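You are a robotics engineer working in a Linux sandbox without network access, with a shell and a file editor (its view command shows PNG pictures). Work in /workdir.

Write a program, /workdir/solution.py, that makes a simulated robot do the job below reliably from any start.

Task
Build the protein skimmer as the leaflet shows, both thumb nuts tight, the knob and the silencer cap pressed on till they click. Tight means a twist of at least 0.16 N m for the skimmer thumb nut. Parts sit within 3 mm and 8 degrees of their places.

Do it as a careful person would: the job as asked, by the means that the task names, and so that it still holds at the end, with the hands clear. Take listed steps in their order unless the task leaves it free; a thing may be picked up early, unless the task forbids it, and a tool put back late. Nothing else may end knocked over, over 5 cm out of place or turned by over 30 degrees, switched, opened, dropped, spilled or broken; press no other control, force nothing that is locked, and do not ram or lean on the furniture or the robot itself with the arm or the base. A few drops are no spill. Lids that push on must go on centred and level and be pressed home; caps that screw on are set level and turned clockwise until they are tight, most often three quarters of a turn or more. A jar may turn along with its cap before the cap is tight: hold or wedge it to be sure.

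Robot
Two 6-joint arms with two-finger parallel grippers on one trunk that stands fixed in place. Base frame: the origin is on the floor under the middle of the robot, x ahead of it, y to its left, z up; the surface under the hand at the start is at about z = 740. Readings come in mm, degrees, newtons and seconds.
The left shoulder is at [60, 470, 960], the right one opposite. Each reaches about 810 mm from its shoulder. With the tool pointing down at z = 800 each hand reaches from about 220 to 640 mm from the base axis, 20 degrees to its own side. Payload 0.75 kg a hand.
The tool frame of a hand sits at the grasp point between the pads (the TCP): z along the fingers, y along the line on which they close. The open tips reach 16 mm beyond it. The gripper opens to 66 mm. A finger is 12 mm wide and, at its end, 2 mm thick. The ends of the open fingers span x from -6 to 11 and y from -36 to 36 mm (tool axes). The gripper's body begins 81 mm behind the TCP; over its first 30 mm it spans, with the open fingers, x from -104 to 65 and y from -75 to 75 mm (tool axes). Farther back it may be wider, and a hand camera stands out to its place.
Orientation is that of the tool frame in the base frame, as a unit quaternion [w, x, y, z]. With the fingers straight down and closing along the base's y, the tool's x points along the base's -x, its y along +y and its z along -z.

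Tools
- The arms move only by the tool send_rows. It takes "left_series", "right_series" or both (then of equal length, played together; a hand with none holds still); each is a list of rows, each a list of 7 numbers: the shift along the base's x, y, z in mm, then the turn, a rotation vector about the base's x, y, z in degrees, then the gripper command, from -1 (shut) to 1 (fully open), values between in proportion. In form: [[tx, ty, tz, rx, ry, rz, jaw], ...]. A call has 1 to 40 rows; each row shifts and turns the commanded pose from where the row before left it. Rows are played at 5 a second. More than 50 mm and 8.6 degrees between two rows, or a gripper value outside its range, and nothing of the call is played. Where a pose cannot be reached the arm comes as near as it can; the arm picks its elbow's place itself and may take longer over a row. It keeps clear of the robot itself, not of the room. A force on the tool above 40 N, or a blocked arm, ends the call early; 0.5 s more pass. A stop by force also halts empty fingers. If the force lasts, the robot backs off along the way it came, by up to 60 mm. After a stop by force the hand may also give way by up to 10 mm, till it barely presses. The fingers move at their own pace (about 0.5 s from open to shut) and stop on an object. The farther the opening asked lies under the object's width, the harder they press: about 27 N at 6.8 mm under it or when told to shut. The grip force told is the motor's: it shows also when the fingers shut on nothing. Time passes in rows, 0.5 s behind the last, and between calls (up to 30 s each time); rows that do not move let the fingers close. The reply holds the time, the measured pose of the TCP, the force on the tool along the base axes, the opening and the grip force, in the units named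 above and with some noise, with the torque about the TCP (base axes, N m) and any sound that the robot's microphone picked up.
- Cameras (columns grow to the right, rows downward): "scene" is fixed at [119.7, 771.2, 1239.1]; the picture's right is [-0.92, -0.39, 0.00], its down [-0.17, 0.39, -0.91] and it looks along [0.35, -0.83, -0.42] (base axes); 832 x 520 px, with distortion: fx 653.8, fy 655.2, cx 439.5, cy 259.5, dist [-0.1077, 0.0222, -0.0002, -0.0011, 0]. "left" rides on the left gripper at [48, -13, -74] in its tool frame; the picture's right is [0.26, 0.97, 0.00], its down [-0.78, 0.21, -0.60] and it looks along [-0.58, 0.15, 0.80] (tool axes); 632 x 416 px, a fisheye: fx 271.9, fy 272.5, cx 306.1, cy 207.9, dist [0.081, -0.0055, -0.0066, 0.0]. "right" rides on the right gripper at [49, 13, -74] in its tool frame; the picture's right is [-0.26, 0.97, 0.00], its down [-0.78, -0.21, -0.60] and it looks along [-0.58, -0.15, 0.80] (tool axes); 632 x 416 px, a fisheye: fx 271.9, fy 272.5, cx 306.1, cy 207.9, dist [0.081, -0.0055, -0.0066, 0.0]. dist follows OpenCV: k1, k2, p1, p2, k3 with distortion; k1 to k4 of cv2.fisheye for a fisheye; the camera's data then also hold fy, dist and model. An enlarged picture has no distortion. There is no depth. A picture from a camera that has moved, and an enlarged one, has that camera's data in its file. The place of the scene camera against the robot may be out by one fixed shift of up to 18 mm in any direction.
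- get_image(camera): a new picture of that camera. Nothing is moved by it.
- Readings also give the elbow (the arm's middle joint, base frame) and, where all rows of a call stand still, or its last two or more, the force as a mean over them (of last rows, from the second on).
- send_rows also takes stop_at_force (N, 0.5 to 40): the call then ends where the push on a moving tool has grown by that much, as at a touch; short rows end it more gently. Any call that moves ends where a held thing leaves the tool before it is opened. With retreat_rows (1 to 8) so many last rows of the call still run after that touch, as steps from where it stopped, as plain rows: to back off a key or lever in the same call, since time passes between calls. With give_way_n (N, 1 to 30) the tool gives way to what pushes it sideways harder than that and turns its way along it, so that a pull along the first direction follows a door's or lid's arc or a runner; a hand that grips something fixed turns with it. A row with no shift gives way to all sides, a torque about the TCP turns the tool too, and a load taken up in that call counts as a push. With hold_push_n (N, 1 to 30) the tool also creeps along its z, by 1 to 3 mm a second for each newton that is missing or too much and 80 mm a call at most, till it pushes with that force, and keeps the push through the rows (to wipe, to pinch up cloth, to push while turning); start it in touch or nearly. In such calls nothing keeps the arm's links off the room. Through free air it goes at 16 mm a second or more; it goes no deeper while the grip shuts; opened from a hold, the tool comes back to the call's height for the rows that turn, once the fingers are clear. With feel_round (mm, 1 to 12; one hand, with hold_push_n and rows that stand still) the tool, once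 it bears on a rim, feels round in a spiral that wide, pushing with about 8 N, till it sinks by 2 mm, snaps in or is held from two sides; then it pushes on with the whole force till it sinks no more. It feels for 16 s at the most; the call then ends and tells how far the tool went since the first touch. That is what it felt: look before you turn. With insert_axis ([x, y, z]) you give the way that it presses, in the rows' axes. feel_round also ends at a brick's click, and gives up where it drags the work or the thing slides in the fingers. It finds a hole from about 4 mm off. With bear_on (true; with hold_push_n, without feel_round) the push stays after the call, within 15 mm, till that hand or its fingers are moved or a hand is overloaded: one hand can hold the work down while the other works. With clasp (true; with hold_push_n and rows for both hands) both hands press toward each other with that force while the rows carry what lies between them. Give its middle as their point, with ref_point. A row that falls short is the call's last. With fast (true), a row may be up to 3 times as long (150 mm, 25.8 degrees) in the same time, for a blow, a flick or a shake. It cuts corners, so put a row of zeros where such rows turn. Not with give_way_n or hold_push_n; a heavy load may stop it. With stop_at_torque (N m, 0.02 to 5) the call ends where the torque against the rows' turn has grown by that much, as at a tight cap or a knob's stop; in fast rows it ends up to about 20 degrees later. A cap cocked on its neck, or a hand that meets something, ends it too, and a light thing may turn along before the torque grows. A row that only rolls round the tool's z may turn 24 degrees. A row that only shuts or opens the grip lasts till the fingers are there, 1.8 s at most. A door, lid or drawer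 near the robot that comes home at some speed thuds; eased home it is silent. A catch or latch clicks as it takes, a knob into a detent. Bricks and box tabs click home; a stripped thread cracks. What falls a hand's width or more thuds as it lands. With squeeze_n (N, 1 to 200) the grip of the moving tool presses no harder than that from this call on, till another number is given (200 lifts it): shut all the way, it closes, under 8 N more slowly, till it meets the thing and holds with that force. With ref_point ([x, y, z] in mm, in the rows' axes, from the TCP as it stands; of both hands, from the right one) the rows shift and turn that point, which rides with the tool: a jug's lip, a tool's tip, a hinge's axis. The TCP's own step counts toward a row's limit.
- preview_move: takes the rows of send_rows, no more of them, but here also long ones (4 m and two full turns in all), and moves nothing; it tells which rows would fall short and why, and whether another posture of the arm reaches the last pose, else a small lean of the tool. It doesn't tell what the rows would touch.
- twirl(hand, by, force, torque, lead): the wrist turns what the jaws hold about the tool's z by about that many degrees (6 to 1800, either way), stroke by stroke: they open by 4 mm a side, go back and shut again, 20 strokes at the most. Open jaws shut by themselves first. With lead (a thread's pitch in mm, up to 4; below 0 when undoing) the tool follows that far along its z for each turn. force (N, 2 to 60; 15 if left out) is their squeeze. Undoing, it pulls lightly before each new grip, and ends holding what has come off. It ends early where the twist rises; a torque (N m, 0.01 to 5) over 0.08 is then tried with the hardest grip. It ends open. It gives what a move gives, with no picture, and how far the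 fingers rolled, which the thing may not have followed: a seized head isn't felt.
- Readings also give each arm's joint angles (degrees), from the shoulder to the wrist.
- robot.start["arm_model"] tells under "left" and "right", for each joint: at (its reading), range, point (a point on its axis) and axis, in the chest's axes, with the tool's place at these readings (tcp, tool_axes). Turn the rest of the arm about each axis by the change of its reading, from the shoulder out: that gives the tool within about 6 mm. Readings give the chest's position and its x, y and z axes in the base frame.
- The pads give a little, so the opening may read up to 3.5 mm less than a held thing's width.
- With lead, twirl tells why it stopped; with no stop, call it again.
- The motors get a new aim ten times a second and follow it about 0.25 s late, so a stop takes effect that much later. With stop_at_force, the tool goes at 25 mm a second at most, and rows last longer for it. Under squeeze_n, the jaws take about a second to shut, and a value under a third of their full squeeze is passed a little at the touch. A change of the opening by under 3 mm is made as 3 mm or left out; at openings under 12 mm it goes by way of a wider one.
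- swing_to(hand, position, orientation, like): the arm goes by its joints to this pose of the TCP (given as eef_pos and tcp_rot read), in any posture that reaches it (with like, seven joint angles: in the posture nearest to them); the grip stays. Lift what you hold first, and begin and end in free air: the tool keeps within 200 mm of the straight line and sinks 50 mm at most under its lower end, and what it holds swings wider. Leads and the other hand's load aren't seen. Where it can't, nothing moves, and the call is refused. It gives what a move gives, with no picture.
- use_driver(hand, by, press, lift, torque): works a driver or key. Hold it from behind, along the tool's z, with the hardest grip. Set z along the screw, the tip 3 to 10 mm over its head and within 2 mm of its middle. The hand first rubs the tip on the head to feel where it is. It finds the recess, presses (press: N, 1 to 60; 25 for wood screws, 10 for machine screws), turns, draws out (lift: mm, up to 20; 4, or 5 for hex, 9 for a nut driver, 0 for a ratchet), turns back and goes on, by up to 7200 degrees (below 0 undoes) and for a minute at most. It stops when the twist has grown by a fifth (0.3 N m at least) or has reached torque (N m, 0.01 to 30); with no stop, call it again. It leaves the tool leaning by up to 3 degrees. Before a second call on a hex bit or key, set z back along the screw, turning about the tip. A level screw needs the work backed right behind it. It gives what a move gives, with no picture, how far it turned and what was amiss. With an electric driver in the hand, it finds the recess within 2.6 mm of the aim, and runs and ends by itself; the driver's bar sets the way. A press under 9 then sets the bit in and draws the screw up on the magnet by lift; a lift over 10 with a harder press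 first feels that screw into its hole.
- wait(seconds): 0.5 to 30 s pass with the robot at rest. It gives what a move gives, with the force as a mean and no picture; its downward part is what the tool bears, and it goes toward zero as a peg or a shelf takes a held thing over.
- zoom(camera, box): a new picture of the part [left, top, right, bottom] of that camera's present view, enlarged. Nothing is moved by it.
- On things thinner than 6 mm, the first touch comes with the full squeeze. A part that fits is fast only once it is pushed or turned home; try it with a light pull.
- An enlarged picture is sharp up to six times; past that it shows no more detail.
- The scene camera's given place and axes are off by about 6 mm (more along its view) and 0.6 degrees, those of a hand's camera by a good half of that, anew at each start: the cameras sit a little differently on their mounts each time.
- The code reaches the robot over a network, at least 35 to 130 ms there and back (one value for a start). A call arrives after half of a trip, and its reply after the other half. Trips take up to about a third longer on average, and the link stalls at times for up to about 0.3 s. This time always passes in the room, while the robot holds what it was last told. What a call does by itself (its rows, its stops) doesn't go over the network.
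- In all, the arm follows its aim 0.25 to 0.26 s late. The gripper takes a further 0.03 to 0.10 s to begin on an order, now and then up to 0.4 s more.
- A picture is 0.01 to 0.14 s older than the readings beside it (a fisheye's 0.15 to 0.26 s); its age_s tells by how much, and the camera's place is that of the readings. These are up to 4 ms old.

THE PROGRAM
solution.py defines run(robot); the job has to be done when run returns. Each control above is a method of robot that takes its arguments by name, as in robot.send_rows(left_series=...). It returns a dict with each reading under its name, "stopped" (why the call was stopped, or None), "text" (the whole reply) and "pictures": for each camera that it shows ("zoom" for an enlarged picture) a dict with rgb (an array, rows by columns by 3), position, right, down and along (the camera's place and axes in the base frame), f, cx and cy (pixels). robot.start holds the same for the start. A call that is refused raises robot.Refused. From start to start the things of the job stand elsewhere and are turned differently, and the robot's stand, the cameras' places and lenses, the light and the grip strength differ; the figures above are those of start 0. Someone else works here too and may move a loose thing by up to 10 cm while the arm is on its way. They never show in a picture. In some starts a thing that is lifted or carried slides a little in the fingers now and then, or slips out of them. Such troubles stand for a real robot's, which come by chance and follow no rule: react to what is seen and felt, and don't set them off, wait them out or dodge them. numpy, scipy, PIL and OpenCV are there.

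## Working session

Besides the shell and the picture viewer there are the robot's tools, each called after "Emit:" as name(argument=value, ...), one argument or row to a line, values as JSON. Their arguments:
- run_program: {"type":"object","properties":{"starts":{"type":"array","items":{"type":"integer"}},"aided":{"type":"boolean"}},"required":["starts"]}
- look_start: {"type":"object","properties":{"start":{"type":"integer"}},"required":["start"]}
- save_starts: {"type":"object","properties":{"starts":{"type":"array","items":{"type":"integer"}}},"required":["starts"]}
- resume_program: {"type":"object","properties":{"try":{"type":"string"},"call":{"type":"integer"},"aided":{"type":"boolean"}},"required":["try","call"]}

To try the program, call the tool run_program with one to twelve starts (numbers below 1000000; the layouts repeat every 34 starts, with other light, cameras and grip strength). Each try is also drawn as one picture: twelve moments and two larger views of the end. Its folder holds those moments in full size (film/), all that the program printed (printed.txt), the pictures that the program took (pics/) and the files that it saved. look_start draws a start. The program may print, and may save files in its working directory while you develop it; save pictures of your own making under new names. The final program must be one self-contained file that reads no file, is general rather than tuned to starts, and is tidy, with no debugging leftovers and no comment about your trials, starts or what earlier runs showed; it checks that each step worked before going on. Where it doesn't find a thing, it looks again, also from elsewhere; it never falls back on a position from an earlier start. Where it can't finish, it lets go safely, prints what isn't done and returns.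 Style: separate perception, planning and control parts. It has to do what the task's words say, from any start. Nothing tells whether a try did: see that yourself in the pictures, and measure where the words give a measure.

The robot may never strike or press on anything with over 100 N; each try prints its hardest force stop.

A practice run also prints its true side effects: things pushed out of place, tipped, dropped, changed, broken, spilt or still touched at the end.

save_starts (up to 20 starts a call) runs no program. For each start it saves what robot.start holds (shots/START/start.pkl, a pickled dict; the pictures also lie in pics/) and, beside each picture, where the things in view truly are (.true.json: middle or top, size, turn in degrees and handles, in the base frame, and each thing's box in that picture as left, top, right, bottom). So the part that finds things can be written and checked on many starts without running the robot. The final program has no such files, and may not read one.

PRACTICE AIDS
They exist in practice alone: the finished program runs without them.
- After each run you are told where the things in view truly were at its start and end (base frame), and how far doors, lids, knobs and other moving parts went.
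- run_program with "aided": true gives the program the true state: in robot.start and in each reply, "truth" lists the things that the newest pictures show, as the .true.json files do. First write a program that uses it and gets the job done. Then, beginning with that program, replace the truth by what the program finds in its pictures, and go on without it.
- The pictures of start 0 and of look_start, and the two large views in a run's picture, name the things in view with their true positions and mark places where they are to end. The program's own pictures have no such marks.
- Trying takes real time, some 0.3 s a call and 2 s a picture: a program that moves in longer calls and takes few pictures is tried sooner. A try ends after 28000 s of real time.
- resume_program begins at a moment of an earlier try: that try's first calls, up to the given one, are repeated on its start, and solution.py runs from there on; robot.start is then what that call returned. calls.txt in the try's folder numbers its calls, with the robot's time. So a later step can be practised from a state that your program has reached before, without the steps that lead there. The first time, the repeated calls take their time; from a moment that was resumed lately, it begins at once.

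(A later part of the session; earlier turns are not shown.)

```bash
cd /workdir && cat src/g_arm.py src/c_parts.py
```

```text
# ======================================================================
# Control: one soft arm
# ======================================================================

class Trouble(Exception):
    """A step did not go as planned."""


class Stopped(Trouble):
    """The robot ended a move early."""


class Arm:
    """Moves a tool to true poses, making up for the sag and friction of the joints."""

    OPEN = 66.0
    STIFFNESS = np.array([43, 265, 227, 10.4, 37, 10.4]) * 1000
    PLAY = spreads(0.25, 0.25, 0.06, 0.1)

    def __init__(self, robot, side, estimate):
        self.robot, self.side, self.estimate = robot, side, estimate
        self.sign = 1 if side == "left" else -1
        self.origin = np.round(np.add(robot.start["chest position"], robot.start["arm_model"][side]["point"][1]))
        self.shoulder = Frame(estimate, None, pose(self.origin + 4 * EX), spreads(3, 1.5, 0.3, 0.3))
        self.joints = Joints(estimate, self.shoulder)
        self.tool = Frame(estimate, self.joints, np.eye(4), self.PLAY)
        self.opening, self.push, self.load, self.extra_sag = self.OPEN, 0.0, 0.0, np.zeros(6)
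        self.clicks = 0
        self.take(robot.start)
        self.last_aim, self.command, self.unsettled = self.joints.read, forward(self.joints.read), False

    @property
    def T(self):
        return self.tool.T

    @property
    def angles(self):
        return self.joints.angles

    def bodies(self, q, width=OPEN, with_camera=True):
        """The solids of the hand and the links at some joint angles, with their poses; no width leaves out the fingers."""
        joints = apply(self.shoulder.T, chain(q)[0])
        hand = HAND_BODY + hand_camera(self.sign) * with_camera + ([] if width is None else fingers(width))
        links = [(ARM_LINK, pose(a, turn_onto(EZ, unit(b - a)))) for a, b in zip(joints[1:3], joints[2:4])]
        return [(hand, self.pose_at(q)), *links]

    def take(self, reply):
        """Notes the readings of a reply."""
        self.text, self.stopped = reply["text"], reply["stopped"]
        self.clicks += any(sound in (reply.get("heard") or "") for sound in ("snap", "click"))
        self.width = reply[f"{self.side}_grip_width"]
        self.force = np.array(reply[f"{self.side}_force"])
        self.torque = np.array(reply[f"{self.side}_ft_torque"])
        q = np.radians(np.delete(reply[f"{self.side}_joint angles"], 2))
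        q[[0, 3, 5]] *= -self.sign
        self.read_pose = pose(reply[f"{self.side}_eef_pos"], from_quaternion(reply[f"{self.side}_tcp_rot"]))
        self.take_pose(self.read_pose, q)

    def take_pose(self, T, q):
        """Sharpens joint angles by a read pose of the tool."""
        weights = 1 / spreads(0.07, 0.07, 0.04, 0.04)
        A = np.vstack([jacobian(q) * weights[:, None], np.eye(6) / (0.035 * DEG)])
        b = np.concatenate([twist_between(forward(q), shifted(T, -self.origin)) * weights, np.zeros(6)])
        q = q + np.linalg.lstsq(A, b, rcond=None)[0]
        self.estimate.fade(self.tool, 0.96 * math.exp(-norm(q - self.joints.read) / 0.3), self.PLAY)
        self.joints.read = q
        self.joints.correct()

    def solve(self, T, limits=True):
        """The true joint angles for a true pose of the tool, or None."""
        return inverse(inv(self.shoulder.T) @ T @ inv(self.tool.local), limits)

    def pose_at(self, q):
        return self.shoulder.T @ forward(q) @ self.tool.local

    def azimuth(self, point):
        return math.atan2(point[1] - self.origin[1], point[0] - self.origin[0])

    def sag(self, q):
        by_load = -self.load * jacobian(q)[2] / self.STIFFNESS
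        return np.radians([0, 0.17, 0.16, 1.0, 0.5, 0]) * weight_torques(q) + by_load + self.extra_sag

    def friction(self, q):
        return np.radians([0.26, 0.11 * max(weight_torques(q)[1], 4), 0.48, 0.17, 0.12, 0.18])

    def aim(self, q, coming_from):
        """What the motors must be told so that the joints come to rest at true angles."""
        return q - self.joints.offsets - self.sag(q) + self.friction(q) * np.tanh((q - coming_from) / (0.02 * DEG))

    def send(self, aims, **options):
        """Plays motor aims as rows, rounded as the robot rounds them, adding rows where aims lie too far apart."""
        rows, jaw = [], float(np.clip(2 * self.opening / self.OPEN - 1, -1, 1))
        for aim in aims:
            target = forward(aim)
            step = twist_between(self.command, target)
            for left in range(int(max(norm(step[:3]) / 49, norm(step[3:]) / (8.5 * DEG))) + 1, 0, -1):
                row = twist_between(self.command, target) / left / spreads(1, 1, 1, 1)
                row = [*row[:3].round(1).tolist(), *row[3:].round(2).tolist()]
                self.command = nudged(self.command, row * spreads(1, 1, 1, 1))
                rows.append([*row, jaw])
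        self.last_aim, self.unsettled = aims[-1], True
        for first in range(0, len(rows), 40):
            self.take(self.robot.send_rows(**{f"{self.side}_series": rows[first:first + 40]}, **options))
            if self.stopped or "out of reach" in self.text:
                why = self.stopped or f"the {self.side} arm fell short"
                self.anchor()
                raise Stopped(why)

    def anchor(self):
        """Tells the arm outright to stay where it is, so that the pose that rows count from is known."""
        self.last_aim, self.push, self.unsettled = self.aim(self.angles, self.angles), 0.0, True
        self.command = forward(self.last_aim)
        self.take(self.robot.swing_to(hand=self.side, position=(self.command[:3, 3] + self.origin).tolist(),
                                      orientation=[float(v) for v in to_quaternion(self.command[:3, :3])]))

    def follow(self, path, push=0.0, **options):
        """Goes through true joint angles, one to a row; to push down, each joint is bent as far as that force bends it."""
        pushes = np.linspace(self.push, push, len(path) + 1)[1:]
        self.push = push
        self.send([self.aim(q, before) - force * jacobian(q)[2] / self.STIFFNESS
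                   for before, q, force in zip([self.angles, *path], path, pushes)], **options)

    def rest(self, seconds=0.5):
        self.take(self.robot.wait(seconds=seconds))

    def swing(self, *stations):
        """Goes through joint angles by the joints, easing into the last."""
        path = []
        for a, b in zip([self.angles, *stations], stations):
            for count in range(int(np.abs(b - a).max() / (9 * DEG)) + 1, 80):
                poses = [forward(a + (b - a) * k / count) for k in range(count + 1)]
                steps = np.array([twist_between(A, B) for A, B in zip(poses, poses[1:])]) / spreads(42, 42, 7.6, 7.6)
                if np.linalg.norm(steps.reshape(-1, 3), axis=1).max() < 1:
                    break
            path += [a + (b - a) * (k + 1) / count for k in range(count)]
        before = [self.angles, *path][-2]
        self.extra_sag = 0.5 * self.extra_sag
        self.follow(path[:-1] + [before + (path[-1] - before) * share for share in (0.65, 0.93, 1)])

    def straight(self, start, end, step):
        """Joint angles along a straight line between two poses of the tool."""
        twist = twist_between(start, end)
        count = int(max(norm(twist[:3]) / step, norm(twist[3:]) / (7 * DEG))) + 1
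        path = [self.solve(nudged(start, twist * (k + 1) / count), limits=False) for k in range(count)]
        if any(q is None for q in path):
            raise Trouble(f"the {self.side} arm cannot reach along its way")
        return path

    def move(self, T, step=15.0, **options):
        self.follow(self.straight(self.T, T, step), **options)

    def settle(self, T, level=0.5, height=1.0, tries=9):
        """Corrects the tool's place until the readings put it at a pose."""
        for count in range(tries):
            miss = twist_between(self.T, T)
            if max(norm(miss[:2]) / level, abs(miss[2]) / height) < 1 + 0.12 * count:
                return
            self.move(T)
            if min(norm(miss[:3]), norm(twist_between(self.T, T)[:3])) > 5:
                self.relax()
                raise Trouble(f"the {self.side} hand met something")
            error = np.clip(self.angles - self.solve(T, limits=False), -DEG, DEG)
            self.extra_sag = 0.95 * self.extra_sag + (0.2 + 0.25 * np.abs(error) / DEG) * error

    def grip(self, opening):
        """Opens or shuts the fingers while the arm stays; a soft part that gives way may end the first call early."""
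        self.opening = opening
        try:
            self.send([self.last_aim])
        except Stopped:
            self.send([self.last_aim])

    def relax(self):
        """Takes the strain out of the joints where they are."""
        self.follow([self.angles] * 2)


# ======================================================================
# The robot's hand and the parts of the kit, in mm; a part's origin is the middle of its underside
# ======================================================================

TABLE_Z = 740.0
PLATFORM_X, PLATFORM_Z = 195.0, 845.0

PADS = np.array([3.55, 0.0, 13.6])
HAND_BODY = [box(FINGER, *span, outlined=False) for span in (
    ((-21, 22), (-75, 75), (-104, -76)), ((-35, 35), (-45, 45), (-104, -91)), ((-35, 35), (-35, 35), (-215, -104)),
    ((-113, -35), (-24, 24), (-140, -98)))]
ARM_LINK = [rod(FINGER, 36, -25, 325, outlined=False)]


def table_top(corners):
    return [Block(TABLE, [(x, y, z) for x, y in corners for z in (TABLE_Z - 30, TABLE_Z)])]


@functools.lru_cache
def hand_camera(sign):
    return [box(FINGER, (22, 48), (-sign * 5, -sign * 22), (-94, -85), False),
            box(FINGER, (43, 68), (-sign * 1, -sign * 28), (-99, -70), False)]


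@functools.lru_cache(maxsize=64)
def fingers(width):
    """The two fingers at an opening, in the tool's axes."""
    blade = (((-1.45, 8.55), (0.05, 1.7), 15.6), ((-19.3, 18.15), (4.95, 24.1), -34))
    bulge = (((-19, 18), (5, 24), -33), ((-23, 28), (5.5, 28), -43), ((-27, 31), (5.5, 29), -52),
             ((-27, 28), (5.5, 29), -60))
    root = (((-20, 22), (4, 29), -60), ((-20, 22), (4, 29), -76))
    return [Block(FINGER, [(x, side * (width / 2 + y), z) for xs, ys, z in piece for x in xs for y in ys], piece is blade)
            for side in (1, -1) for piece in (blade, bulge, root)]


def tube(material, inner, outer, bottom, top):
    return Lathe(material, [(inner, bottom), (outer, bottom), (outer, top), (inner, top)])


def seal(inner, outer, c):
    return Lathe(BLACK, [(inner + c, 0), (outer - c, 0), (outer, c), (outer, 5 - c), (outer - c, 5), (inner + c, 5),
                         (inner, 5 - c), (inner, c)])


SHAPES = {
    "base": [
        Block(WHITE, [(sx * (89.8 - d), sy * (59.8 - d), z) for sx in (1, -1) for sy in (1, -1)
                      for d, z in ((1.9, 0), (0, 1.9), (0, 10.4), (1.6, 12))]),
        *[rod(WHITE, 6, 12, 127, (x, -10)) for x in (-66, 66)],
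        *[Lathe(STEEL, [(0, 127), (3, 127), (3, 143), (1.9, 144), (0, 144)], (x, -10)) for x in (-66, 66)],
        Lathe(WHITE, [(20.75, 12), (25.2, 12), (25.2, 21.5), (23.7, 23), (22.25, 23), (20.75, 21.5)], (0, -10)),
        Lathe(BLUE, [(5.45, 12), (10.25, 12), (10.25, 26), (8.25, 26), (5.45, 23)], (-46, 36)),
        Lathe(RED, [(8.55, 12), (13.3, 12), (13.3, 26), (11.4, 26), (8.55, 23)], (46, 36))],
    "seal board": [box(WOOD, (-97, 72), (-35.5, 35.5), (0, 8)), box(WOOD, (-76.5, -4.5), (-8, 8), (8, 17)),
                   box(WOOD, (15, 66.5), (-6, 6), (8, 17))],
    "pipe stand": [box(WOOD, (-51, 117.5), (-34.5, 34.5), (0, 8)), box(WOOD, (-46, 47), (-22, 22), (8, 40))],
    "pump": [Lathe(BLACK, [(0, 0), (19, 0), (20, 1), (20, 37), (16.4, 40), (5.95, 40), (5.95, 54.5), (4.5, 56), (0, 56)])],
    "large seal": [seal(25.87, 29.13, 0.65)],
    "bubble plate": [Lathe(RED, [(6.5, 0), (23.55, 0), (23.55, 10.5), (22.55, 11.5), (6.5, 11.5)])],
    "body tube": [tube(GLASS, 25.85, 29, 0, 110)],
    "cone plate": [
        box(RED, (-79.9, 79.9), (-35.8, 61.9), (0.1, 7.9)),
        Lathe(WHITE, [(11, 8), (29, 8), (18, 30.5), (18, 50), (15.55, 50), (14.4, 48.8), (14.4, 36), (11, 36)]),
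        *[rod(RED, radius, 7, 7.92, at) for radius, at in ((3.75, (66, 0)), (3.75, (-66, 0)), (5.8, (-46, 46)),
                                                           (8.8, (46, 46)))]],
    "thumb nut": [Lathe(WHITE, [(3.4, 0), (8, 0), (8, 6), (12.55, 6), (12.55, 16), (11.5, 17), (3.4, 17)])],
    "air pipe": [Lathe(BLUE, [(2.75, 0), (4, 0), (5, 1), (5, 144), (4, 145), (2.75, 145)])],
    "outlet pipe": [Lathe(WHITE, [(5.5, 0), (7, 0), (8, 1), (8, 149), (7, 150), (5.5, 150)])],
    "silencer": [Lathe(BLUE, [(5.4, 0), (8.9, 0), (8.9, 9.7), (15, 14.2), (15, 16), (18.5, 19.3), (18.5, 27), (15, 27),
                              (15, 35.6), (11.9, 35.6), (11.9, 16), (0, 16), (0, 12), (5.4, 12)])],
    "knob": [Lathe(BLACK, [(8.3, 0), (14.25, 0), (14.25, 11.3), (13.85, 11.8), (13.85, 15.6), (11.8, 17.7), (0, 17.7),
                           (0, 12), (8.3, 12)])],
    "foam": [Lathe(YELLOW, [(0, 0), (9.8, 0), (11.2, 1.4), (11.2, 30.5), (9.7, 32), (0, 32)])],
    "silencer cap": [Lathe(WHITE, [(15.4, 0), (18.5, 0), (18.5, 24), (16.5, 26), (0, 26), (0, 22), (15.4, 22)])],
    "neck tube": [tube(GLASS, 11.15, 14, 0, 63.6)],
    "small seal": [seal(14.55, 19.05, 0.8)],
    "collection cup": [tube(RED, 14.65, 29.05, 0, 3), tube(GLASS, 26, 29.05, 3, 59.7), tube(GLASS, 14.65, 17.3, 3, 21.7)],
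    "cup lid": [Lathe(RED, [(0, 0), (23.2, 0), (25.2, 2), (25.2, 6), (30, 6), (30, 9), (29, 10), (0, 10)]),
                Lathe(WHITE, [(0, 10), (9, 10), (9, 24), (7, 26), (0, 26)])],
}

RIDERS = {"seal board": {"large seal": (-40, 0, 17), "small seal": (40, 0, 17)},
          "pipe stand": {"outlet pipe": (-25, 0, 8), "air pipe": (25, 0, 8)}}


@functools.lru_cache
def cloud(kind):
    return surface(SHAPES[kind], 5.0)


class Grip(NamedTuple):
    """Where the pads take a part: across its middle, or across its wall at a radius."""
    height: float
    width: float
    wall: float = 0.0
    lift: float = 25.0
    pinch: float = 66.0
    centre: tuple = (0, 0)
    tuck: float = 1.7
    weight: float = 0.0


GRIPS = {
    "base": Grip(17, 50.3, centre=(0, -10), weight=4.2), "large seal": Grip(4.3, 3.1, wall=27.6, tuck=3),
    "pump": Grip(30, 40), "bubble plate": Grip(7, 47.1), "body tube": Grip(99, 58),
    "cone plate": Grip(41, 36, weight=1.3), "thumb nut": Grip(10, 25.1),
    "air pipe": Grip(136, 10, lift=52), "outlet pipe": Grip(140, 16, lift=52), "silencer": Grip(24, 37, lift=40),
    "knob": Grip(10, 28.3), "foam": Grip(26, 22.4, pinch=6), "silencer cap": Grip(17, 37), "neck tube": Grip(54, 28),
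    "small seal": Grip(4.3, 4.4, wall=16.8, tuck=2.2), "collection cup": Grip(50, 58.1), "cup lid": Grip(19, 18),
}


class Finish(NamedTuple):
    """How deep and how near the middle a part lies once it has entered, and the least and most force that push it home."""
    depth: float
    leeway: float
    forces: tuple = ()


FINISHES = {"set": Finish(2.2, 5, (5, 15)), "press": Finish(2.2, 5, (25, 30)), "click": Finish(0.4, 1.9, (30, 30)),
            "slip on": Finish(0.5, 1.1, (20, 25)), "screw": Finish(0.4, 1.9)}


class Step(NamedTuple):
    """A part goes to a seat in its host's axes; the gates are the heights above the seat at which it must enter."""
    part: str
    host: str
    seat: tuple
    gates: tuple
    finish: str = "set"


LEAFLET = [
    Step("large seal", "base", (0, -10, 12), (11,), "slip on"),
    Step("pump", "base", (0, -10, 12), (11,)),
    Step("bubble plate", "pump", (0, 0, 40), (16,)),
    Step("body tube", "base", (0, -10, 17), (47, 6)),
    Step("cone plate", "base", (0, -10, 127), (17,)),
    Step("first nut", "base", (-66, -10, 135), (9,), "screw"),
    Step("second nut", "base", (66, -10, 135), (9,), "screw"),
    Step("air pipe", "base", (-46, 36, 12), (123, 14), "press"),
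    Step("outlet pipe", "base", (46, 36, 12), (123, 14), "press"),
    Step("silencer", "air pipe", (0, 0, 133), (12,)),
    Step("knob", "outlet pipe", (0, 0, 138), (12,), "click"),
    Step("foam", "silencer", (0, 0, 16), (19.6,)),
    Step("silencer cap", "silencer", (0, 0, 27), (21, 8.6), "click"),
    Step("neck tube", "cone plate", (0, 0, 36), (14,)),
    Step("small seal", "neck tube", (0, 0, 14), (49.6,), "slip on"),
    Step("collection cup", "neck tube", (0, 0, 19), (44.6,)),
    Step("cup lid", "collection cup", (0, 0, 53.7), (6,), "press"),
]
```

```bash
cd /workdir && cat src/e_world.py src/f_eyes.py
```

```text
# ======================================================================
# Perception: one estimate of the arms' errors, the cameras and all things
# ======================================================================

def spreads(level=0.0, height=0.0, tilt=0.0, turn=0.0):
    """Standard deviations of a twist, from millimetres and degrees."""
    return np.array([level, level, height, tilt * DEG, tilt * DEG, turn * DEG])


def both_parts(R):
    """A rotation as it acts on twists."""
    return np.kron(np.eye(2), R)


class Frame:
    """A pose in its parent's axes, or in the room's if it has none."""

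    def __init__(self, estimate, parent, local, spread):
        self.parent, self.local = parent, local
        self.slot = estimate.add(self, spread)

    @property
    def T(self):
        return pose_of(self.parent) @ self.local

    def hangs_on(self, other):
        return self.parent is not None and (self.parent is other or self.parent.hangs_on(other))

    def motion(self):
        """The frame's twist in the room for each of its six errors."""
        return both_parts(pose_of(self.parent)[:3, :3])

    def correct(self, change):
        self.local = nudged(self.local, change)


def pose_of(frame):
    return np.eye(4) if frame is None else frame.T


class Joints(Frame):
    """An arm's tool as its joints place it: each joint reads wrong by a fixed angle."""

    def __init__(self, estimate, shoulder):
        super().__init__(estimate, shoulder, np.eye(4), np.radians([0.8, 0.4, 0.4, 2.2, 2.0, 2.6]))
        self.read, self.offsets = np.zeros(6), np.zeros(6)

    @property
    def angles(self):
        return self.read + self.offsets

    def motion(self):
        return super().motion() @ jacobian(self.angles)

    def correct(self, change=0.0):
        self.offsets = self.offsets + change
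        self.local = forward(self.angles)


class Estimate:
    """A Kalman filter over frames that hang on one another."""

    def __init__(self):
        self.frames, self.P = [], np.zeros((0, 0))

    def add(self, frame, spread):
        slot = slice(len(self.P), len(self.P) + 6)
        self.P = np.pad(self.P, (0, 6))
        self.P[slot, slot] = np.diag(spread ** 2)
        self.frames.append(frame)
        return slot

    def sensitivity(self, frame, point):
        H = np.zeros((6, len(self.P)))
        while frame is not None:
            motion = frame.motion()
            motion[:3] += np.cross(motion[3:].T, point - frame.T[:3, 3]).T
            H[:, frame.slot], frame = motion, frame.parent
        return H

    def relative(self, frame, observer):
        """The frame's pose in the observer's axes, and how that depends on all errors."""
        T, back = frame.T, inv(pose_of(observer))
        H = self.sensitivity(frame, T[:3, 3]) - self.sensitivity(observer, T[:3, 3])
        return back @ T, both_parts(back[:3, :3]) @ H

    def expected(self, frame, observer):
        """The frame's pose in the observer's axes, and its covariance."""
        T, H = self.relative(frame, observer)
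        return T, H @ self.P @ H.T

    def observe(self, frame, observer, seen, information, pull=0.0):
        """Takes in that the frame lies at a pose in the observer's axes, as surely as the information says."""
        done = np.zeros(len(self.P))
        for _ in range(3):
            T, H = self.relative(frame, observer)
            gain = self.P @ H.T @ np.linalg.inv(np.eye(6) + information @ H @ self.P @ H.T)
            change = gain @ (pull + information @ (twist_between(T, seen) + H @ done)) - done
            for each in self.frames:
                each.correct(change[each.slot])
            done += change
            if np.abs(change.reshape(-1, 6) / spreads(1, 1, 0.3, 0.3)).max() < 1:
                break
        self.P = self.P - gain @ information @ H @ self.P
        self.P = (self.P + self.P.T) / 2

    def attach(self, frame, parent):
        """From now on the frame moves with another one."""
        frame.local, H = self.relative(frame, parent)
        frame.parent = parent
        self.P[frame.slot] = H @ self.P
        self.P[:, frame.slot] = self.P @ H.T

    def loosen(self, frame, spread, about=None):
        """The frame may have moved: the spread is in the axes and about the origin of a pose, or the frame's own."""
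        about = frame.T if about is None else about
        motion = both_parts(about[:3, :3]) * spread
        motion[:3] += np.cross(motion[3:].T, frame.T[:3, 3] - about[:3, 3]).T
        motion = frame.motion().T @ motion
        self.P[frame.slot, frame.slot] += motion @ motion.T

    def fade(self, frame, kept, spread):
        """Forgets part of what is known of a frame that strays round its parent."""
        frame.local = nudged(np.eye(4), kept * twist_between(np.eye(4), frame.local))
        self.P[frame.slot] *= kept
        self.P[:, frame.slot] *= kept
        self.P[frame.slot, frame.slot] += np.diag(spread ** 2) * (1 - kept ** 2)

    def put(self, frame, parent, local, spread):
        """Forgets where the frame was, and starts anew from a guess."""
        self.fade(frame, 0.0, spread)
        frame.parent, frame.local = parent, local


# ======================================================================
# Perception: cameras
# ======================================================================

def camera_pose(data):
    U, _, V = np.linalg.svd(np.array([data["right"], data["down"], data["along"]]).T)
    return pose(data["position"], U @ V)


class Camera:
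    """The fisheye camera on a hand."""

    SHARPEST_BOX = 100

    def __init__(self, robot, estimate, arm):
        self.robot, self.name, self.arm = robot, arm.side, arm
        self.lens = robot.start["pictures"][arm.side]
        self.size = np.array(self.lens["rgb"].shape[1::-1])
        self.frame = Frame(estimate, arm.tool, inv(arm.read_pose) @ camera_pose(self.lens), spreads(2.8, 2.8, 0.35, 0.35))
        on_table = self.pixels(lattice(range(260, 640, 15), range(-450, 451, 15), [TABLE_Z])).astype(int)
        columns, rows = on_table[np.all((on_table >= 0) & (on_table < self.size), axis=1)].T
        colours = self.lens["rgb"][rows, columns]
        self.table = commonest(colours[colours[:, 1] > 0.6 * np.percentile(colours[:, 1], 70)])

    def pixels(self, points):
        """Where points of the room lie in the camera's own, distorted picture."""
        seen, lens = apply(inv(self.frame.T), points), self.lens
        out = np.minimum(np.arctan2(np.linalg.norm(seen[:, :2], axis=1), seen[:, 2])[:, None], 1.3)
        out = out * (1 + lens["dist"][0] * out ** 2 + lens["dist"][1] * out ** 4)
        return unit(seen[:, :2]) * out * lens["f"] + [lens["cx"], lens["cy"]]

    def take(self, points, margin=6):
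        """An enlarged picture round some points of the room; None if they are out of view."""
        pixels = self.pixels(points)
        low, high = np.maximum(pixels.min(0) - margin, 0), np.minimum(pixels.max(0) + margin, self.size)
        if np.any(high - low < 2 * margin):
            return None
        lacking = np.maximum(self.SHARPEST_BOX - (high - low), 0) / 2
        low, high = np.maximum(low - lacking, 0), np.minimum(high + lacking, self.size)
        data = self.robot.zoom(camera=self.name, box=[int(v) for v in (*low, *high)])["pictures"]["zoom"]
        picture = Picture(data, self.table)
        if picture.table_share > 0.3:
            self.table = picture.table
        return picture


class Thing:
    """A part of the kit, or a stand that parts lie on."""

    def __init__(self, name, kind, estimate):
        self.name, self.kind, self.solids = name, kind, SHAPES[kind]
        self.corners = bounds(self.solids)
        self.height = self.corners[:, 2].max()
        self.round = all(isinstance(solid, Lathe) for solid in self.solids)
        self.glassy = any(solid.material == GLASS for solid in self.solids)
        self.radius = self.corners[:, 0].max()
        on_top = [r for solid in self.solids if isinstance(solid, Lathe) for r, z in solid.a if z == self.height]
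        self.rim = sum(on_top) / 2
        self.frame = Frame(estimate, None, np.eye(4), spreads())
        self.located, self.secured, self.pushes = False, False, 0

    @property
    def T(self):
        return self.frame.T

    def standing_spread(self, level):
        """How far off the pose of a thing that stands on the table may be."""
        return spreads(level, 0.1, 0.03, 0 if self.round else 0.7 * level)


class World:
    """The arms, the cameras and the things, and how pictures correct what is known of them."""

    def __init__(self, robot):
        self.estimate = estimate = Estimate()
        self.arms = [Arm(robot, side, estimate) for side in ("left", "right")]
        self.eyes = {arm: Camera(robot, estimate, arm) for arm in self.arms}
        self.things = {name: Thing(name, name, estimate) for name in SHAPES if name != "thumb nut"}
        self.things.update({name: Thing(name, "thumb nut", estimate) for name in ("first nut", "second nut")})
        self.table = table_top(lattice((250, 750), (-500, 500)))

    def other(self, arm):
        return self.arms[arm is self.arms[0]]

    def located(self):
        lost = [thing.frame for thing in self.things.values() if not thing.located]
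        return [thing for thing in self.things.values() if thing.located and not any(map(thing.frame.hangs_on, lost))]

    def holder(self, thing):
        return next((arm for arm in self.arms if thing.frame.parent is arm.tool), None)

    def marks(self, part, host):
        """The things of the skimmer against which a part is measured."""
        base, plate = self.things["base"], self.things["cone plate"]
        return list(dict.fromkeys([plate if plate.frame.parent is base.frame and plate is not part else base, host]))

    def clicks(self):
        return sum(arm.clicks for arm in self.arms)

    def inland(self, points):
        """How far points lie inside the table's edge."""
        sides = self.table[0].planes[np.abs(self.table[0].planes[:, 2]) < 0.5]
        return -(points[:, :2] @ sides[:, :2].T + sides[:, 3]).max(1)

    def thing_under(self, point, radius):
        """A thing on the table that reaches into a circle round a point, or None."""
        return next((thing for thing in self.located() if thing.frame.parent is None
                     and np.linalg.norm((apply(thing.T, cloud(thing.kind)) - point)[:, :2], axis=1).min() < radius), None)

    def jostle(self, thing, amount):
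        """A thing may have shifted within its play, and so may all that it stands on."""
        for each in self.located():
            if each is thing or thing.frame.hangs_on(each.frame):
                play = spreads(0.1, 0.1, 0.1, 0 if each.round else 0.1) * (amount if each is thing else 0.5)
                self.estimate.loosen(each.frame, play if each.frame.parent else each.standing_spread(0.3 * amount) * [1, 1, 0, 0, 0, 1])

    def lose(self, thing):
        """All that is known of a thing is that it lies somewhere near where it was."""
        below = pose([*thing.T[:2, 3], TABLE_Z], rot_z(yaw_of(thing.T)))
        self.estimate.put(thing.frame, None, below, thing.standing_spread(30))
        thing.located = thing.secured = False
        for arm in self.arms:
            arm.load = sum(GRIPS[held.kind].weight for held in self.located() if self.holder(held) is arm)

    def slipped(self, arm, thing, amount):
        """A held thing may have slid or swung between the pads."""
        self.estimate.loosen(thing.frame, amount * np.array([1, 0.2, 1, 0.4 * DEG, 2 * DEG, 0.7 * DEG]), arm.T @ pose(PADS))

    def in_view(self, camera, picture, but):
        """What may hide a thing or show behind it: solids, their pose in the camera's axes, and whether that is fixed."""
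        back = inv(camera.frame.T)
        placed = [(thing.solids, thing.T, not thing.frame.hangs_on(but)) for thing in self.located() if thing.frame is not but]
        for arm in self.arms:
            bodies = arm.bodies(arm.angles, None if arm.tool is but else arm.width, arm is not camera.arm)
            placed += [(solids, T, True) for solids, T in bodies]
        shown = [(self.table, back, True)]
        for solids, T, fixed in placed:
            corners = apply(back @ T, bounds(solids))
            pixels = picture.project(corners)
            if np.any(corners[:, 2] > 0) and np.all((pixels.max(0) > 0) & (pixels.min(0) < picture.size)):
                shown.append((solids, back @ T, fixed))
        return shown

    def fit(self, camera, picture, solids, frame):
        guess, covariance = self.estimate.expected(frame, camera.frame)
        return Fit(picture, solids, guess, covariance, self.in_view(camera, picture, frame)).run()

    def accept(self, camera, fit, frame):
        """Takes a fit into the estimate, allowing for the faults of the shapes."""
        doubt = np.diag(spreads(0.06, 0.06, 0.04, 0.04) ** 2)
        doubt[:3, :3] += np.outer(fit.T[:3, 3], fit.T[:3, 3]) * 0.007 ** 2
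        soften = np.linalg.inv(np.eye(6) + fit.information @ doubt)
        pull = fit.pull - fit.information @ twist_between(fit.guess, fit.T)
        self.estimate.observe(frame, camera.frame, fit.T, soften @ fit.information, soften @ pull)

    def picture(self, camera, points):
        if any(arm.unsettled for arm in self.arms):
            reply = camera.robot.wait(seconds=0.5)
            for arm in self.arms:
                arm.take(reply)
                arm.unsettled = False
        return camera.take(points)

    def look(self, camera, *things, around=None, least=0.3):
        """Measures things in one new picture; gives those that were seen well."""
        if around is None:
            around = np.vstack([apply(thing.T, thing.corners) for thing in things])
        picture, seen = self.picture(camera, around), []
        for thing in things if picture is not None else ():
            fit = self.fit(camera, picture, thing.solids, thing.frame)
            if fit.quality > least and fit.count > 30:
                self.accept(camera, fit, thing.frame)
                seen.append(thing)
        return seen

    def look_at_fingers(self, arm):
        camera = self.eyes[arm]
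        picture = self.picture(camera, apply(arm.T, [[4, -40, 16], [4, 40, 16], [-10, 0, -10]]))
        fit = self.fit(camera, picture, fingers(arm.width), arm.tool)
        if fit.quality > 0.4:
            self.accept(camera, fit, arm.tool)
```

```bash
cd /workdir && cat src/h_plan.py
```

```text
# ======================================================================
# Planning: clearance, ways through the air, grasps and places
# ======================================================================

SPINS = np.radians(np.arange(0, 360, 15))
LEANS = np.radians([0, 10, -10, 20, -20, 28, -28, 35, -35, 41, 46, 52])


def beyond(value, limit, scale):
    """A cost that grows with the square of how far a value lies past a limit."""
    return max((value - limit) / scale, 0.0) ** 2


class Obstacles:
    """Points to keep clear of."""

    def __init__(self, clouds):
        self.points = np.vstack([np.zeros((0, 3)), *clouds])

    @classmethod
    def of_things(cls, placed):
        return cls(apply(T, cloud(thing.kind)) for thing, T in placed)

    @classmethod
    def of_arm(cls, arm, *postures):
        return cls(apply(T, surface(solids, 22.0)) for q in postures for solids, T in arm.bodies(q))

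    def near(self, point, radius):
        return Obstacles([self.points[np.linalg.norm(self.points[:, :2] - point[:2], axis=1) < radius]])

    def gap(self, solids, T, enough):
        """The distance to some solids at a pose, if it is less than enough."""
        lowest = apply(T, bounds(solids))[:, 2].min()
        x, y, z = points = apply(inv(T), self.points[self.points[:, 2] > lowest - enough]).T.copy()
        for solid in solids:
            low, high = solid.low - max(enough, 0), solid.high + max(enough, 0)
            near = (z > low[2]) & (z < high[2]) & (x > low[0]) & (x < high[0]) & (y > low[1]) & (y < high[1])
            if near.any():
                enough = min(enough, solid.distance(points[:, near].T).min())
        return enough


def height_over_table(solids, T):
    """How far blocks stay from the table, and from the platform that the arms stand on."""
    x, _, z = apply(T, np.vstack([solid.corners for solid in solids])).T
    return np.minimum(z - TABLE_Z, np.maximum(x - PLATFORM_X, z - PLATFORM_Z)).min()


def posture_cost(q):
    """Low where the elbow is bent, the wrist is far from straight and no joint is near its end."""
    if q is None:
        return math.inf
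    _, _, elbow, twist, pitch, roll = q / DEG
    return beyond(elbow, 52, -18) + beyond(pitch, 35, -14) + (twist / 75) ** 2 + 0.5 * (roll / 150) ** 4


def grasp(thing, spin, lean, side=1):
    """The tool's pose in a part's axes."""
    grip, R = GRIPS[thing.kind], tool_axes(spin, lean)
    return pose([*grip.centre, grip.height] + side * grip.wall * R[:, 1] - R @ PADS, R)


def touch(thing, spin, lean):
    """The tool's pose in a part's axes with the fingertips resting on its top."""
    R = tool_axes(spin, lean)
    return pose(thing.height * EZ - R @ (PADS + [5 * np.sign(lean), 0, 2]), R)


def touch_width(thing):
    return 2 * thing.rim - GRIPS[thing.kind].tuck


def open_width(thing):
    return min(GRIPS[thing.kind].width + 12, Arm.OPEN)


def approach_height(thing, G):
    """How far the tool must rise from a grasp till the fingertips are well above the part."""
    return thing.height - apply(G, PADS)[2] + 24


def home_posture(arm):
    return arm.solve(pose([250, 380 * arm.sign, 1030], tool_axes(-0.4 * arm.sign)))


class Carry(NamedTuple):
    """An arm takes a part by a grasp and sets it at a pose."""
    cost: float = math.inf
    arm: Arm = None
    grasp: np.ndarray = None
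    goal: np.ndarray = None


class Planner:
    def __init__(self, world):
        self.world = world
        self.reserved = []

    def standing(self, *but):
        """The things that stand in the room, with their poses."""
        return [(thing, thing.T) for thing in self.world.located()
                if thing not in but and not any(thing.frame.hangs_on(arm.tool) for arm in self.world.arms)]

    def way(self, arm, goal):
        """Joint angles to pass on the lowest free way to a posture, or None."""
        things = Obstacles.of_things(self.standing())
        other = self.world.other(arm)
        neighbour = Obstacles.of_arm(other, other.angles)
        held = [thing for thing in self.world.located() if thing.frame.parent is arm.tool]

        def gap(q):
            bodies = arm.bodies(q, max(arm.opening, arm.width))
            floor = height_over_table(*bodies[0]) + 8
            for thing in held:
                bodies.append((thing.solids, arm.pose_at(q) @ thing.frame.local))
                floor = min(floor, apply(bodies[-1][1], thing.corners)[:, 2].min() - TABLE_Z + 8)
            return min(floor, *(min(things.gap(*body, 22), neighbour.gap(*body, 50) - 28) for body in bodies))

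        def free(stations, margin):
            for a, b in zip([start, *stations], stations):
                for share in np.linspace(0, 1, int(np.abs(b - a) @ [520, 350, 250, 200, 200, 110] / 18) + 2)[1:]:
                    q = a + (b - a) * share
                    allowed = min(near - 2 + 0.05 * norm(forward(q)[:3, 3] - point) for point, near in ends)
                    if gap(q) < min(margin, allowed):
                        return False
            return True

        start = arm.angles
        ends = [(forward(q)[:3, 3], gap(q)) for q in (start, goal)]
        lowest = min(point[2] for point, _ in ends)
        for margin in (20, 12, 6, 2):
            if free([goal], margin):
                return [goal]
            for detour, rise in itertools.product((False, True), range(40, 440, 45)):
                middle = (climb(home_posture(arm), lowest + rise) or [home_posture(arm)])[-1:] * detour
                stations = climb(start, lowest + rise) + middle + climb(goal, lowest + rise)[::-1] + [goal]
                if free(stations, margin):
                    return stations
        return None

    def grasp_costs(self, arm, thing, T, grasps, rise, obstacles, bound, opening=None):
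        """For each grasp of a part at a pose, the cost of coming to it from above."""
        hand, tips = HAND_BODY + hand_camera(arm.sign), fingers(opening or open_width(thing))
        itself = Obstacles.of_things([(thing, T)])
        costs = np.full(len(grasps), math.inf)
        for k, G in enumerate(grasps):
            tool = T @ G
            cost = posture_cost(arm.solve(tool))
            if cost >= bound[k] or min(height_over_table(tips, tool) - 1.2, height_over_table(hand, tool) - 6) < 0:
                continue
            top = max(rise, approach_height(thing, G))
            cost = max(cost, 0.7 * posture_cost(arm.solve(T @ raised(G, top + 8))))
            gap = 14.0
            for up in np.linspace(4, top, 3) if cost < bound[k] else ():
                at = T @ raised(G, up)
                gap = obstacles.gap(tips, at, obstacles.gap(hand, at, gap + 4) - 4)
                if gap < 2.5 or itself.gap(tips, at, 3) < 1.5 or itself.gap(hand, at, 8) < 7:
                    break
            else:
                costs[k] = cost + beyond(gap, 14, -7)
        return costs

    def carry(self, thing, start, goal, rise=0.0, leans=LEANS, bound=math.inf, placed=None):
        """The best way for one arm to take a part from one pose to another."""
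        everything = Obstacles.of_things(self.standing(thing) if placed is None else placed)
        here, there = (everything.near(T[:3, 3], 260) for T in (start, goal))
        best, lift = Carry(bound), GRIPS[thing.kind].lift
        for lean, arm, side in itertools.product(leans, self.world.arms, (1, -1) if GRIPS[thing.kind].wall else (1,)):
            own = (lean / (28 * DEG)) ** 2 + 0.3 * (lean < 0)
            if own >= best.cost:
                continue
            grasps = [grasp(thing, spin, lean, side) for spin in SPINS]
            taking = own + self.grasp_costs(arm, thing, start, grasps, lift, here, np.full(len(SPINS), best.cost - own))
            first = np.full(len(SPINS), taking.argmin()) if thing.round else np.arange(len(SPINS))
            if taking.min() >= best.cost:
                continue
            left = np.where(np.isinf(taking[first]), 0, min(best.cost, 1e9) - taking[first])
            total = taking[first] + self.grasp_costs(arm, thing, goal, grasps, rise, there, left)
            k = total.argmin()
            if total[k] < best.cost:
                best = Carry(total[k], arm, grasps[first[k]], spun(goal, SPINS[k] - SPINS[first[k]]))
        return best if best.arm else Carry()

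    def push(self, thing, goal):
        """The best way to push a part down to a pose with the fingertips, one of them on its higher side."""
        obstacles, best = Obstacles.of_things(self.standing(thing)).near(goal[:3, 3], 260), Carry()
        for lean, arm in itertools.product(LEANS[:7], self.world.arms):
            touches = [touch(thing, spin, lean) for spin in np.radians(np.arange(0, 360, 5))]
            own = (lean / (7 * DEG)) ** 2 + np.array([
                norm(twist_between(arm.T, goal @ G) / spreads(300, 300, 180, 180))
                + (np.cross(thing.T[:3, 2], (goal @ G)[:3, 1])[2] / (3 * DEG)) ** 2 for G in touches])
            costs = own + self.grasp_costs(arm, thing, goal, touches, thing.T[2, 3] - goal[2, 3] + 24, obstacles,
                                           best.cost - own, touch_width(thing) + 5)
            if costs.min() < best.cost:
                best = Carry(costs.min(), arm, touches[costs.argmin()], goal)
        return best

    def crowded(self, arm, poses):
        """Whether the other arm is too near for the tool to go to some poses."""
        other = self.world.other(arm)
        neighbour = Obstacles.of_arm(other, other.angles)
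        postures = [arm.solve(T, limits=False) for T in poses]
        return any(neighbour.gap(*body, 45) < 45 for q in postures if q is not None for body in arm.bodies(q))

    def free_places(self, thing):
        """Poses on the table at which a part would stand clear of everything, the handiest first."""
        taken = np.vstack([apply(T, cloud(other.kind))[::3, :2] for other, T in self.standing(thing)])
        radius = np.linalg.norm(cloud(thing.kind)[:, :2], axis=1).max()
        spots = lattice(np.arange(270, 600, 20), np.arange(-480, 481, 20)).astype(float)
        room = cKDTree(taken).query(spots)[0] - radius
        for other, T in self.reserved:
            room = np.minimum(room, cKDTree(apply(T, cloud(other.kind))[:, :2]).query(spots)[0] - radius - 35)
        reach = np.min([np.linalg.norm(spots - arm.origin[:2], axis=1) for arm in self.world.arms], axis=0)
        cost = np.abs(reach - 470) / 100 + np.linalg.norm(spots - thing.T[:2, 3], axis=1) / 300 + 2 * ramp(room, 50, 10)
        cost[(room < 12) | (self.world.inland(spots) < radius + 20)] = math.inf
        while cost.min() < math.inf:
            spot = spots[cost.argmin()]
            cost[np.linalg.norm(spots - spot, axis=1) < 55] = math.inf
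            for turn in (0,) if thing.round else (0, 1, -1, 2):
                yield pose([*spot, TABLE_Z], rot_z(yaw_of(thing.T) + turn * math.pi / 2))

    def aside(self, thing):
        """A carry of a part to a free place."""
        best = Carry()
        for count, place in enumerate(self.free_places(thing)):
            best = min(best, self.carry(thing, thing.T, place, bound=best.cost), key=lambda carry: carry.cost)
            if best.cost < 1 + 0.5 * count:
                break
        return best

    def route(self, thing, goal, rise=0.0, leans=LEANS):
        """The carries that bring a part to a pose: one, or two with a new grasp on the table between them."""
        direct = self.carry(thing, thing.T, goal, rise, leans)
        best, bound = [direct] if direct.arm else [], direct.cost - 3
        for count, place in enumerate(self.free_places(thing)):
            if bound < 1.5 + 0.4 * count:
                break
            second = self.carry(thing, place, goal, rise, leans, bound)
            first = self.carry(thing, thing.T, place, bound=bound - second.cost) if second.arm else second
            if first.arm:
                best, bound = [first, second], first.cost + second.cost
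        return best

    def in_the_way(self, T):
        """The things that would stand too near the base at a pose."""
        plate, near = SHAPES["base"][0], []
        for thing, at in self.standing(self.world.things["base"]):
            points = apply(inv(T) @ at, cloud(thing.kind)[::4]) * [1, 1, 0] + 6 * EZ
            roomy = thing.round and thing.kind not in ("pump", "bubble plate", "body tube")
            if thing.frame.parent is None and plate.distance(points).min() < (35 if roomy else 14):
                near.append(thing)
        return near

    def work_place(self):
        """A pose for the base at which both arms reach it well and the nuts can be turned from straight above."""
        base, plate = self.world.things["base"], self.world.things["cone plate"]
        shoulders = np.array([arm.origin[:2] for arm in self.world.arms])
        poses = [pose([x, y, TABLE_Z], rot_z(yaw)) for x, y, yaw in lattice(range(290, 420, 15), range(-120, 121, 20), SPINS[::2])]
        ranked = []
        for T in [base.T] + poses:
            studs = apply(T, [step.seat for step in LEAFLET if step.finish == "screw"])
            reach = np.linalg.norm(studs[:, None, :2] - shoulders, axis=2)
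            if reach.min(1).max() < 565 and self.world.inland(apply(T, base.corners)).min() > 0:
                near = self.in_the_way(T)
                if all(thing.round for thing in near):
                    cost = beyond(reach.mean(0).max(), 530, 35) + beyond(reach.min(1).max(), 520, 30) + len(near)
                    ranked.append((cost, T, near))
        best, bound = None, math.inf
        for count, (cost, T, near) in enumerate(sorted(ranked, key=lambda entry: entry[0])):
            if cost + 0.15 * count >= bound:
                break
            if not np.allclose(T, base.T):
                cost += 1 + 0.5 * min(self.carry(base, base.T, T, placed=self.standing(base, *near)).cost, 30)
            if cost < bound:
                placed = self.standing(base, plate, *near) + [(base, T)]
                cost += 0.5 * min(self.carry(plate, plate.T, T @ pose((0, -10, 127)), 35, placed=placed).cost, 10)
            if cost < bound:
                best, bound = T, cost
        return best

    def viewpoints(self, arm, point, clear_of=(), distances=(230, 280, 340), hidden_by=(), radius=25.0):
        """Postures from which a hand's camera sees a point from the side, the best first."""
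        things = Obstacles.of_things(self.standing())
        other = self.world.other(arm)
        neighbour = Obstacles.of_arm(other, *(clear_of or [other.angles]))
        placed = [(thing.solids, T) for thing, T in self.standing()] + list(hidden_by)
        ranked = []
        for distance, around, elevation in itertools.product(distances, range(-60, 61, 20), (22, 35, 50)):
            q = view_posture(arm, point, distance, arm.azimuth(point) + around * DEG, elevation * DEG)
            if q is None:
                continue
            bodies = arm.bodies(q, Arm.OPEN)
            if height_over_table(*bodies[0]) < 40 or any(things.gap(*body, 25) < 25 or neighbour.gap(*body, 60) < 60
                                                         for body in bodies):
                continue
            eye = (arm.pose_at(q) @ self.world.eyes[arm].frame.local)[:3, 3]
            targets = point + np.linspace(-radius, radius, 7)[:, None] * unit(np.cross(point - eye, EZ))
            depth = cast_rays([(solids, shifted(T, -eye)) for solids, T in placed], unit(targets - eye))[0]
            cost = 6 * np.mean(depth < distance - radius - 15) + distance / 100 + elevation / 30 + norm(q - arm.angles) / 3
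            ranked.append((cost + 0.5 * posture_cost(q) + beyond(eye[0], 200, -70), q))
        return [q for _, q in sorted(ranked, key=lambda entry: entry[0])]


def climb(q, level, step=70):
    """Postures that take the tool straight up to a level over the shoulder, drawing it in where the arm is too short."""
    T, stations = forward(q), []
    rise = level - T[2, 3]
    for up in np.linspace(0, rise, int(rise / step) + 2)[1:] if rise > 5 else ():
        wrist = T[:3, 3] - T[:3, 2] * HAND + up * EZ
        wrist[2] = min(wrist[2], 480)
        wrist[:2] *= min(1, math.sqrt(599 ** 2 - wrist[2] ** 2) / norm(wrist[:2]))
        higher = inverse(pose(wrist + T[:3, 2] * HAND, T[:3, :3]), limits=False)
        higher[5] = q[5] + wrap(higher[5] - q[5])
        stations.append(np.clip(higher, JOINT_LOW, JOINT_HIGH))
    return stations


def view_posture(arm, point, distance, azimuth, elevation, roll=0.0, squint=0.6):
    """Joint angles at which the hand's camera sees a point, squinting toward the gap between the fingers; or None."""
    sight = rot_z(azimuth) @ rot_y(elevation) @ EX
    R = tool_axes(azimuth, 0, roll)
    R = turn_onto(R @ unit([-squint, 0.27 * squint * arm.sign, 1]), sight) @ R
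    return arm.solve(pose(point - sight * distance - R @ [48, -13 * arm.sign, -74], R))


def overlook(arm, point, distance=370.0, around=0.0, roll=0.0):
    """Joint angles at which the hand's camera looks steeply down at a point, or None."""
    views = [(view_posture(arm, point, distance, arm.azimuth(point) + around, elevation * DEG, roll, 0.35), elevation)
             for elevation in range(50, 90, 5)]
    return min(views, key=lambda view: posture_cost(view[0]) + ((view[1] - 68) / 15) ** 2)[0]
```

```bash
cd /workdir && for k in 2 3 4 5 7 9 11 12 13 14 15 16; do echo "== $k"; grep -v "   fit\|TEXT\|sink" runs/031_start$k/dbg.txt | awk '/CHECKPOINT 14/{p=1} /CHECKPOINT 15/{p=0} p' | grep -v "aligned\| at \|width" | head -12 | cut -c1-110; done
```

```text
== 2
1263 1670| CHECKPOINT 14 small seal
1263 1670| pick small seal left lean 0 cost 3.1
1278 1696|   measured [-1.82  0.56 63.79] tilt 0.7 F [-6.1  9.9 -3.9]
1282 1702|   landed [ 0.36 -0.1  49.25] [ 4.5 -6.6 11.2]
1283 1703|   pushed 1 [ 0.2   0.03 49.26] [-7.6 12.9  1. ]
1284 1704|   pushed 6 [ 0.23  0.15 48.92] [-1.6  1.5 11.2]
1287 1705|   measured [-1.28 -0.6  49.32] tilt 0.3 F [-0.9  1.1 11.9]
1289 1709|   landed [ 0.98  0.1  49.9 ] [  7.3 -13.    3.8]
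1290 1710|   pushed 1 [ 1.12 -1.09 49.34] [-1.7  0.9  6.9]
1293 1711|   measured [-1.12 -0.55 49.36] tilt 0.2 F [-1.7  1.1  8. ]
1295 1714|   landed [ 0.09  0.06 49.98] [  9.6 -13.5   3.1]
1296 1716|   pushed 1 [ 0.83 -0.83 49.55] [ 0.  -0.8  1.4]
== 3
1016 1475| CHECKPOINT 14 small seal
1016 1475| pick small seal left lean 0 cost 3.1
1033 1503|   measured [ 0.9   1.28 62.88] tilt 0.5 F [-4.2  8.6 -2.7]
1037 1508|   landed [ 0.26 -0.06 51.61] [  7.1 -13.2   2.2]
1038 1509|   pushed 1 [ 0.12 -0.17 49.71] [-6.5 12.  -3.5]
1039 1510|   pushed 6 [-0.08  0.08 47.71] [-1.2  3.1  7.9]
1042 1511|   measured [ 0.47  1.69 47.81] tilt 1.6 F [-1.   2.7  7.9]
1048 1517| FITTED small seal [ 0.36  1.12 48.97] tilt 2.1 False
1048 1517| push small seal left lean 0
1075 1552| PUSHED small seal [ 0.19 -0.75  0.48] tilt 1.5 True to -0.2
== 4
1101 1562| CHECKPOINT 14 small seal
1101 1562| pick small seal left lean 0 cost 3.1
1118 1587|   measured [ 0.01 -0.3  62.89] tilt 0.8 F [-5.2 11.8 -2.5]
1122 1593|   landed [ 0.71  0.46 48.73] [ 4.5 -5.9  6.5]
1125 1594|   measured [ 0.56  0.39 48.08] tilt 0.4 F [ 4.2 -5.7  5.7]
1130 1599| FITTED small seal [ 0.51  0.33 48.37] tilt 0.5 False
1130 1599| push small seal left lean 0
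1155 1626| PUSHED small seal [-0.96  0.56 -0.31] tilt 0.5 True to 0.5
== 5
1041 1462| CHECKPOINT 14 small seal
1041 1462| pick small seal left lean 0 cost 3.2
1062 1494|   measured [-0.92 -0.04 67.92] tilt 0.3 F [  7.3 -12.    2.5]
1065 1499|   landed [-0.13 -0.9  48.65] [ 1.2 -2.7  1. ]
1068 1500|   measured [-0.32 -1.13 49.13] tilt 0.1 F [ 0.2 -1.8  2.1]
1073 1505| FITTED small seal [-0.23 -1.13 48.9 ] tilt 0.0 False
1073 1505| push small seal left lean 0
1094 1529| PUSHED small seal [-1.06  0.17  0.39] tilt 1.9 True to 1.0
== 7
1038 1503| CHECKPOINT 14 small seal
1038 1503| pick small seal left lean 0 cost 3.4
1057 1530|   measured [-0.24  0.52 62.86] tilt 0.2 F [-5.9 10.4 -3.1]
1061 1535|   landed [-0.24  0.85 48.04] [ 0.8 -1.8  7.4]
1064 1536|   measured [-0.54  1.03 48.19] tilt 1.0 F [ 0.6 -2.2  6.6]
1069 1541| FITTED small seal [-0.48  1.1  48.31] tilt 1.3 False
1069 1541| push small seal right lean 0
1093 1574| PUSHED small seal [-0.36 -0.73  0.19] tilt 0.9 True to -0.3
== 9
1015 1520| CHECKPOINT 14 small seal
1015 1520| pick small seal left lean 20 cost 5.2
1034 1548|   measured [ 0.72  1.43 67.46] tilt 0.8 F [  6.5 -14.    2.4]
1038 1554|   landed [-0.5   0.3  51.18] [  5.4 -12.3   1.1]
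1039 1556|   pushed 1 [-0.53  0.11 48.71] [ 1.4 -3.6  5.8]
1042 1557|   measured [ 0.37 -0.29 48.14] tilt 0.2 F [ 0.7 -4.   6. ]
1047 1562| FITTED small seal [-0.19  0.55 48.27] tilt 0.7 False
1047 1562| push small seal right lean 0
1079 1605| PUSHED small seal [-0.1  -0.3  -0.36] tilt 0.2 True to -0.6
== 11
1035 1548| CHECKPOINT 14 small seal
1035 1548| pick small seal left lean 20 cost 4.8
1052 1579|   measured [-0.25  2.71 66.3 ] tilt 0.4 F [ 2.4 -3.8 -1.2]
1055 1584|   landed [ 0.83 -0.37 48.3 ] [ 3.2 -4.7  5.5]
1058 1586|   measured [ 1.46  1.67 48.56] tilt 3.5 F [ 2.2 -5.2  5.1]
1060 1589|   landed [ 0.16  0.11 50.94] [  5.7 -10.9   3.8]
1061 1591|   pushed 1 [ 0.3   0.43 50.05] [-6.8 12.9 -1.3]
1062 1592|   pushed 6 [ 0.74  0.53 48.3 ] [  5.6 -11.2  11.1]
1065 1593|   measured [ 0.77  1.74 48.19] tilt 3.0 F [  6.5 -10.6  11.9]
1067 1597|   landed [-0.34  0.31 50.84] [  6.6 -13.6   2.9]
1068 1598|   pushed 1 [-0.38  0.24 50.47] [ 1.9 -1.7  5.5]
1069 1600|   pushed 6 [-0.5  0.6 50.2] [-2.9  9.3  4.1]
== 12
== 13
1049 1534| CHECKPOINT 14 small seal
1049 1534| pick small seal left lean 0 cost 3.1
1064 1558|   measured [-0.14 -0.47 67.53] tilt 0.6 F [ 4.  -7.4  2.8]
1066 1563|   landed [ 0.35  0.48 48.59] [ 3.9 -4.7  6.4]
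1069 1564|   measured [-0.04  0.6  47.57] tilt 0.3 F [ 4.2 -5.5  6. ]
1074 1568| FITTED small seal [-0.3   0.37 47.93] tilt 0.3 False
1074 1568| push small seal left lean 0
1098 1596| PUSHED small seal [-0.99  0.02 -0.4 ] tilt 0.1 True to -0.3
== 14
1192 1600| CHECKPOINT 14 small seal
1192 1600| pick small seal left lean 10 cost 4.3
1213 1629|   measured [ 2.5   0.62 67.43] tilt 0.7 F [  8.8 -12.9   3.3]
1217 1634|   landed [ 0.27 -0.33 49.49] [ 10.5 -17.9   4.4]
1218 1635|   pushed 1 [ 0.33 -0.4  49.57] [ 4.6 -7.7  9.6]
1219 1636|   pushed 6 [ 0.21 -0.03 49.38] [-0.7  2.3  8.8]
1221 1639|   landed [ 0.77  0.78 49.63] [ 11.1 -16.9   4.4]
1222 1640|   pushed 1 [-0.1   0.9  49.67] [-6.3 10.2 -1.5]
1223 1641|   pushed 6 [ 0.18  0.64 49.06] [-7.3 10.   9. ]
1226 1642|   measured [ 0.63  1.08 49.16] tilt 1.6 F [-5.3 10.8  9.3]
1232 1648| FITTED small seal [ 0.59  0.36 46.24] tilt 14.6 False
1232 1648| push small seal right lean 0
== 15
1168 1651| CHECKPOINT 14 small seal
1168 1651| pick small seal left lean 20 cost 5.4
1183 1674|   measured [ 3.09  0.58 61.48] tilt 0.4 F [-2.5  6.2  0. ]
1188 1680|   landed [ 0.27  0.23 48.88] [  9.7 -21.2   4.8]
1191 1681|   measured [ 1.47  0.55 48.77] tilt 0.2 F [  8.4 -20.9   3. ]
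1196 1686| FITTED small seal [ 0.97  0.75 48.54] tilt 0.3 False
1196 1686| push small seal right lean 0
1223 1721| PUSHED small seal [-0.11 -1.08 -0.13] tilt 0.2 True to -1.8
== 16
1072 1521| CHECKPOINT 14 small seal
1072 1521| pick small seal left lean 0 cost 3.2
1093 1552|   measured [-1.3  -1.57 63.15] tilt 0.4 F [  6.  -10.4   2.2]
1095 1556|   landed [ 0.57  0.09 48.97] [ 2.8 -4.2  9.2]
1098 1557|   measured [-0.31 -0.08 48.91] tilt 0.4 F [ 2.1 -3.9  9.5]
1103 1562| FITTED small seal [-0.06  0.04 48.86] tilt 0.5 False
1103 1562| push small seal left lean 0
1131 1593| PUSHED small seal [-0.29  0.38  0.1 ] tilt 0.2 True to 0.3
```

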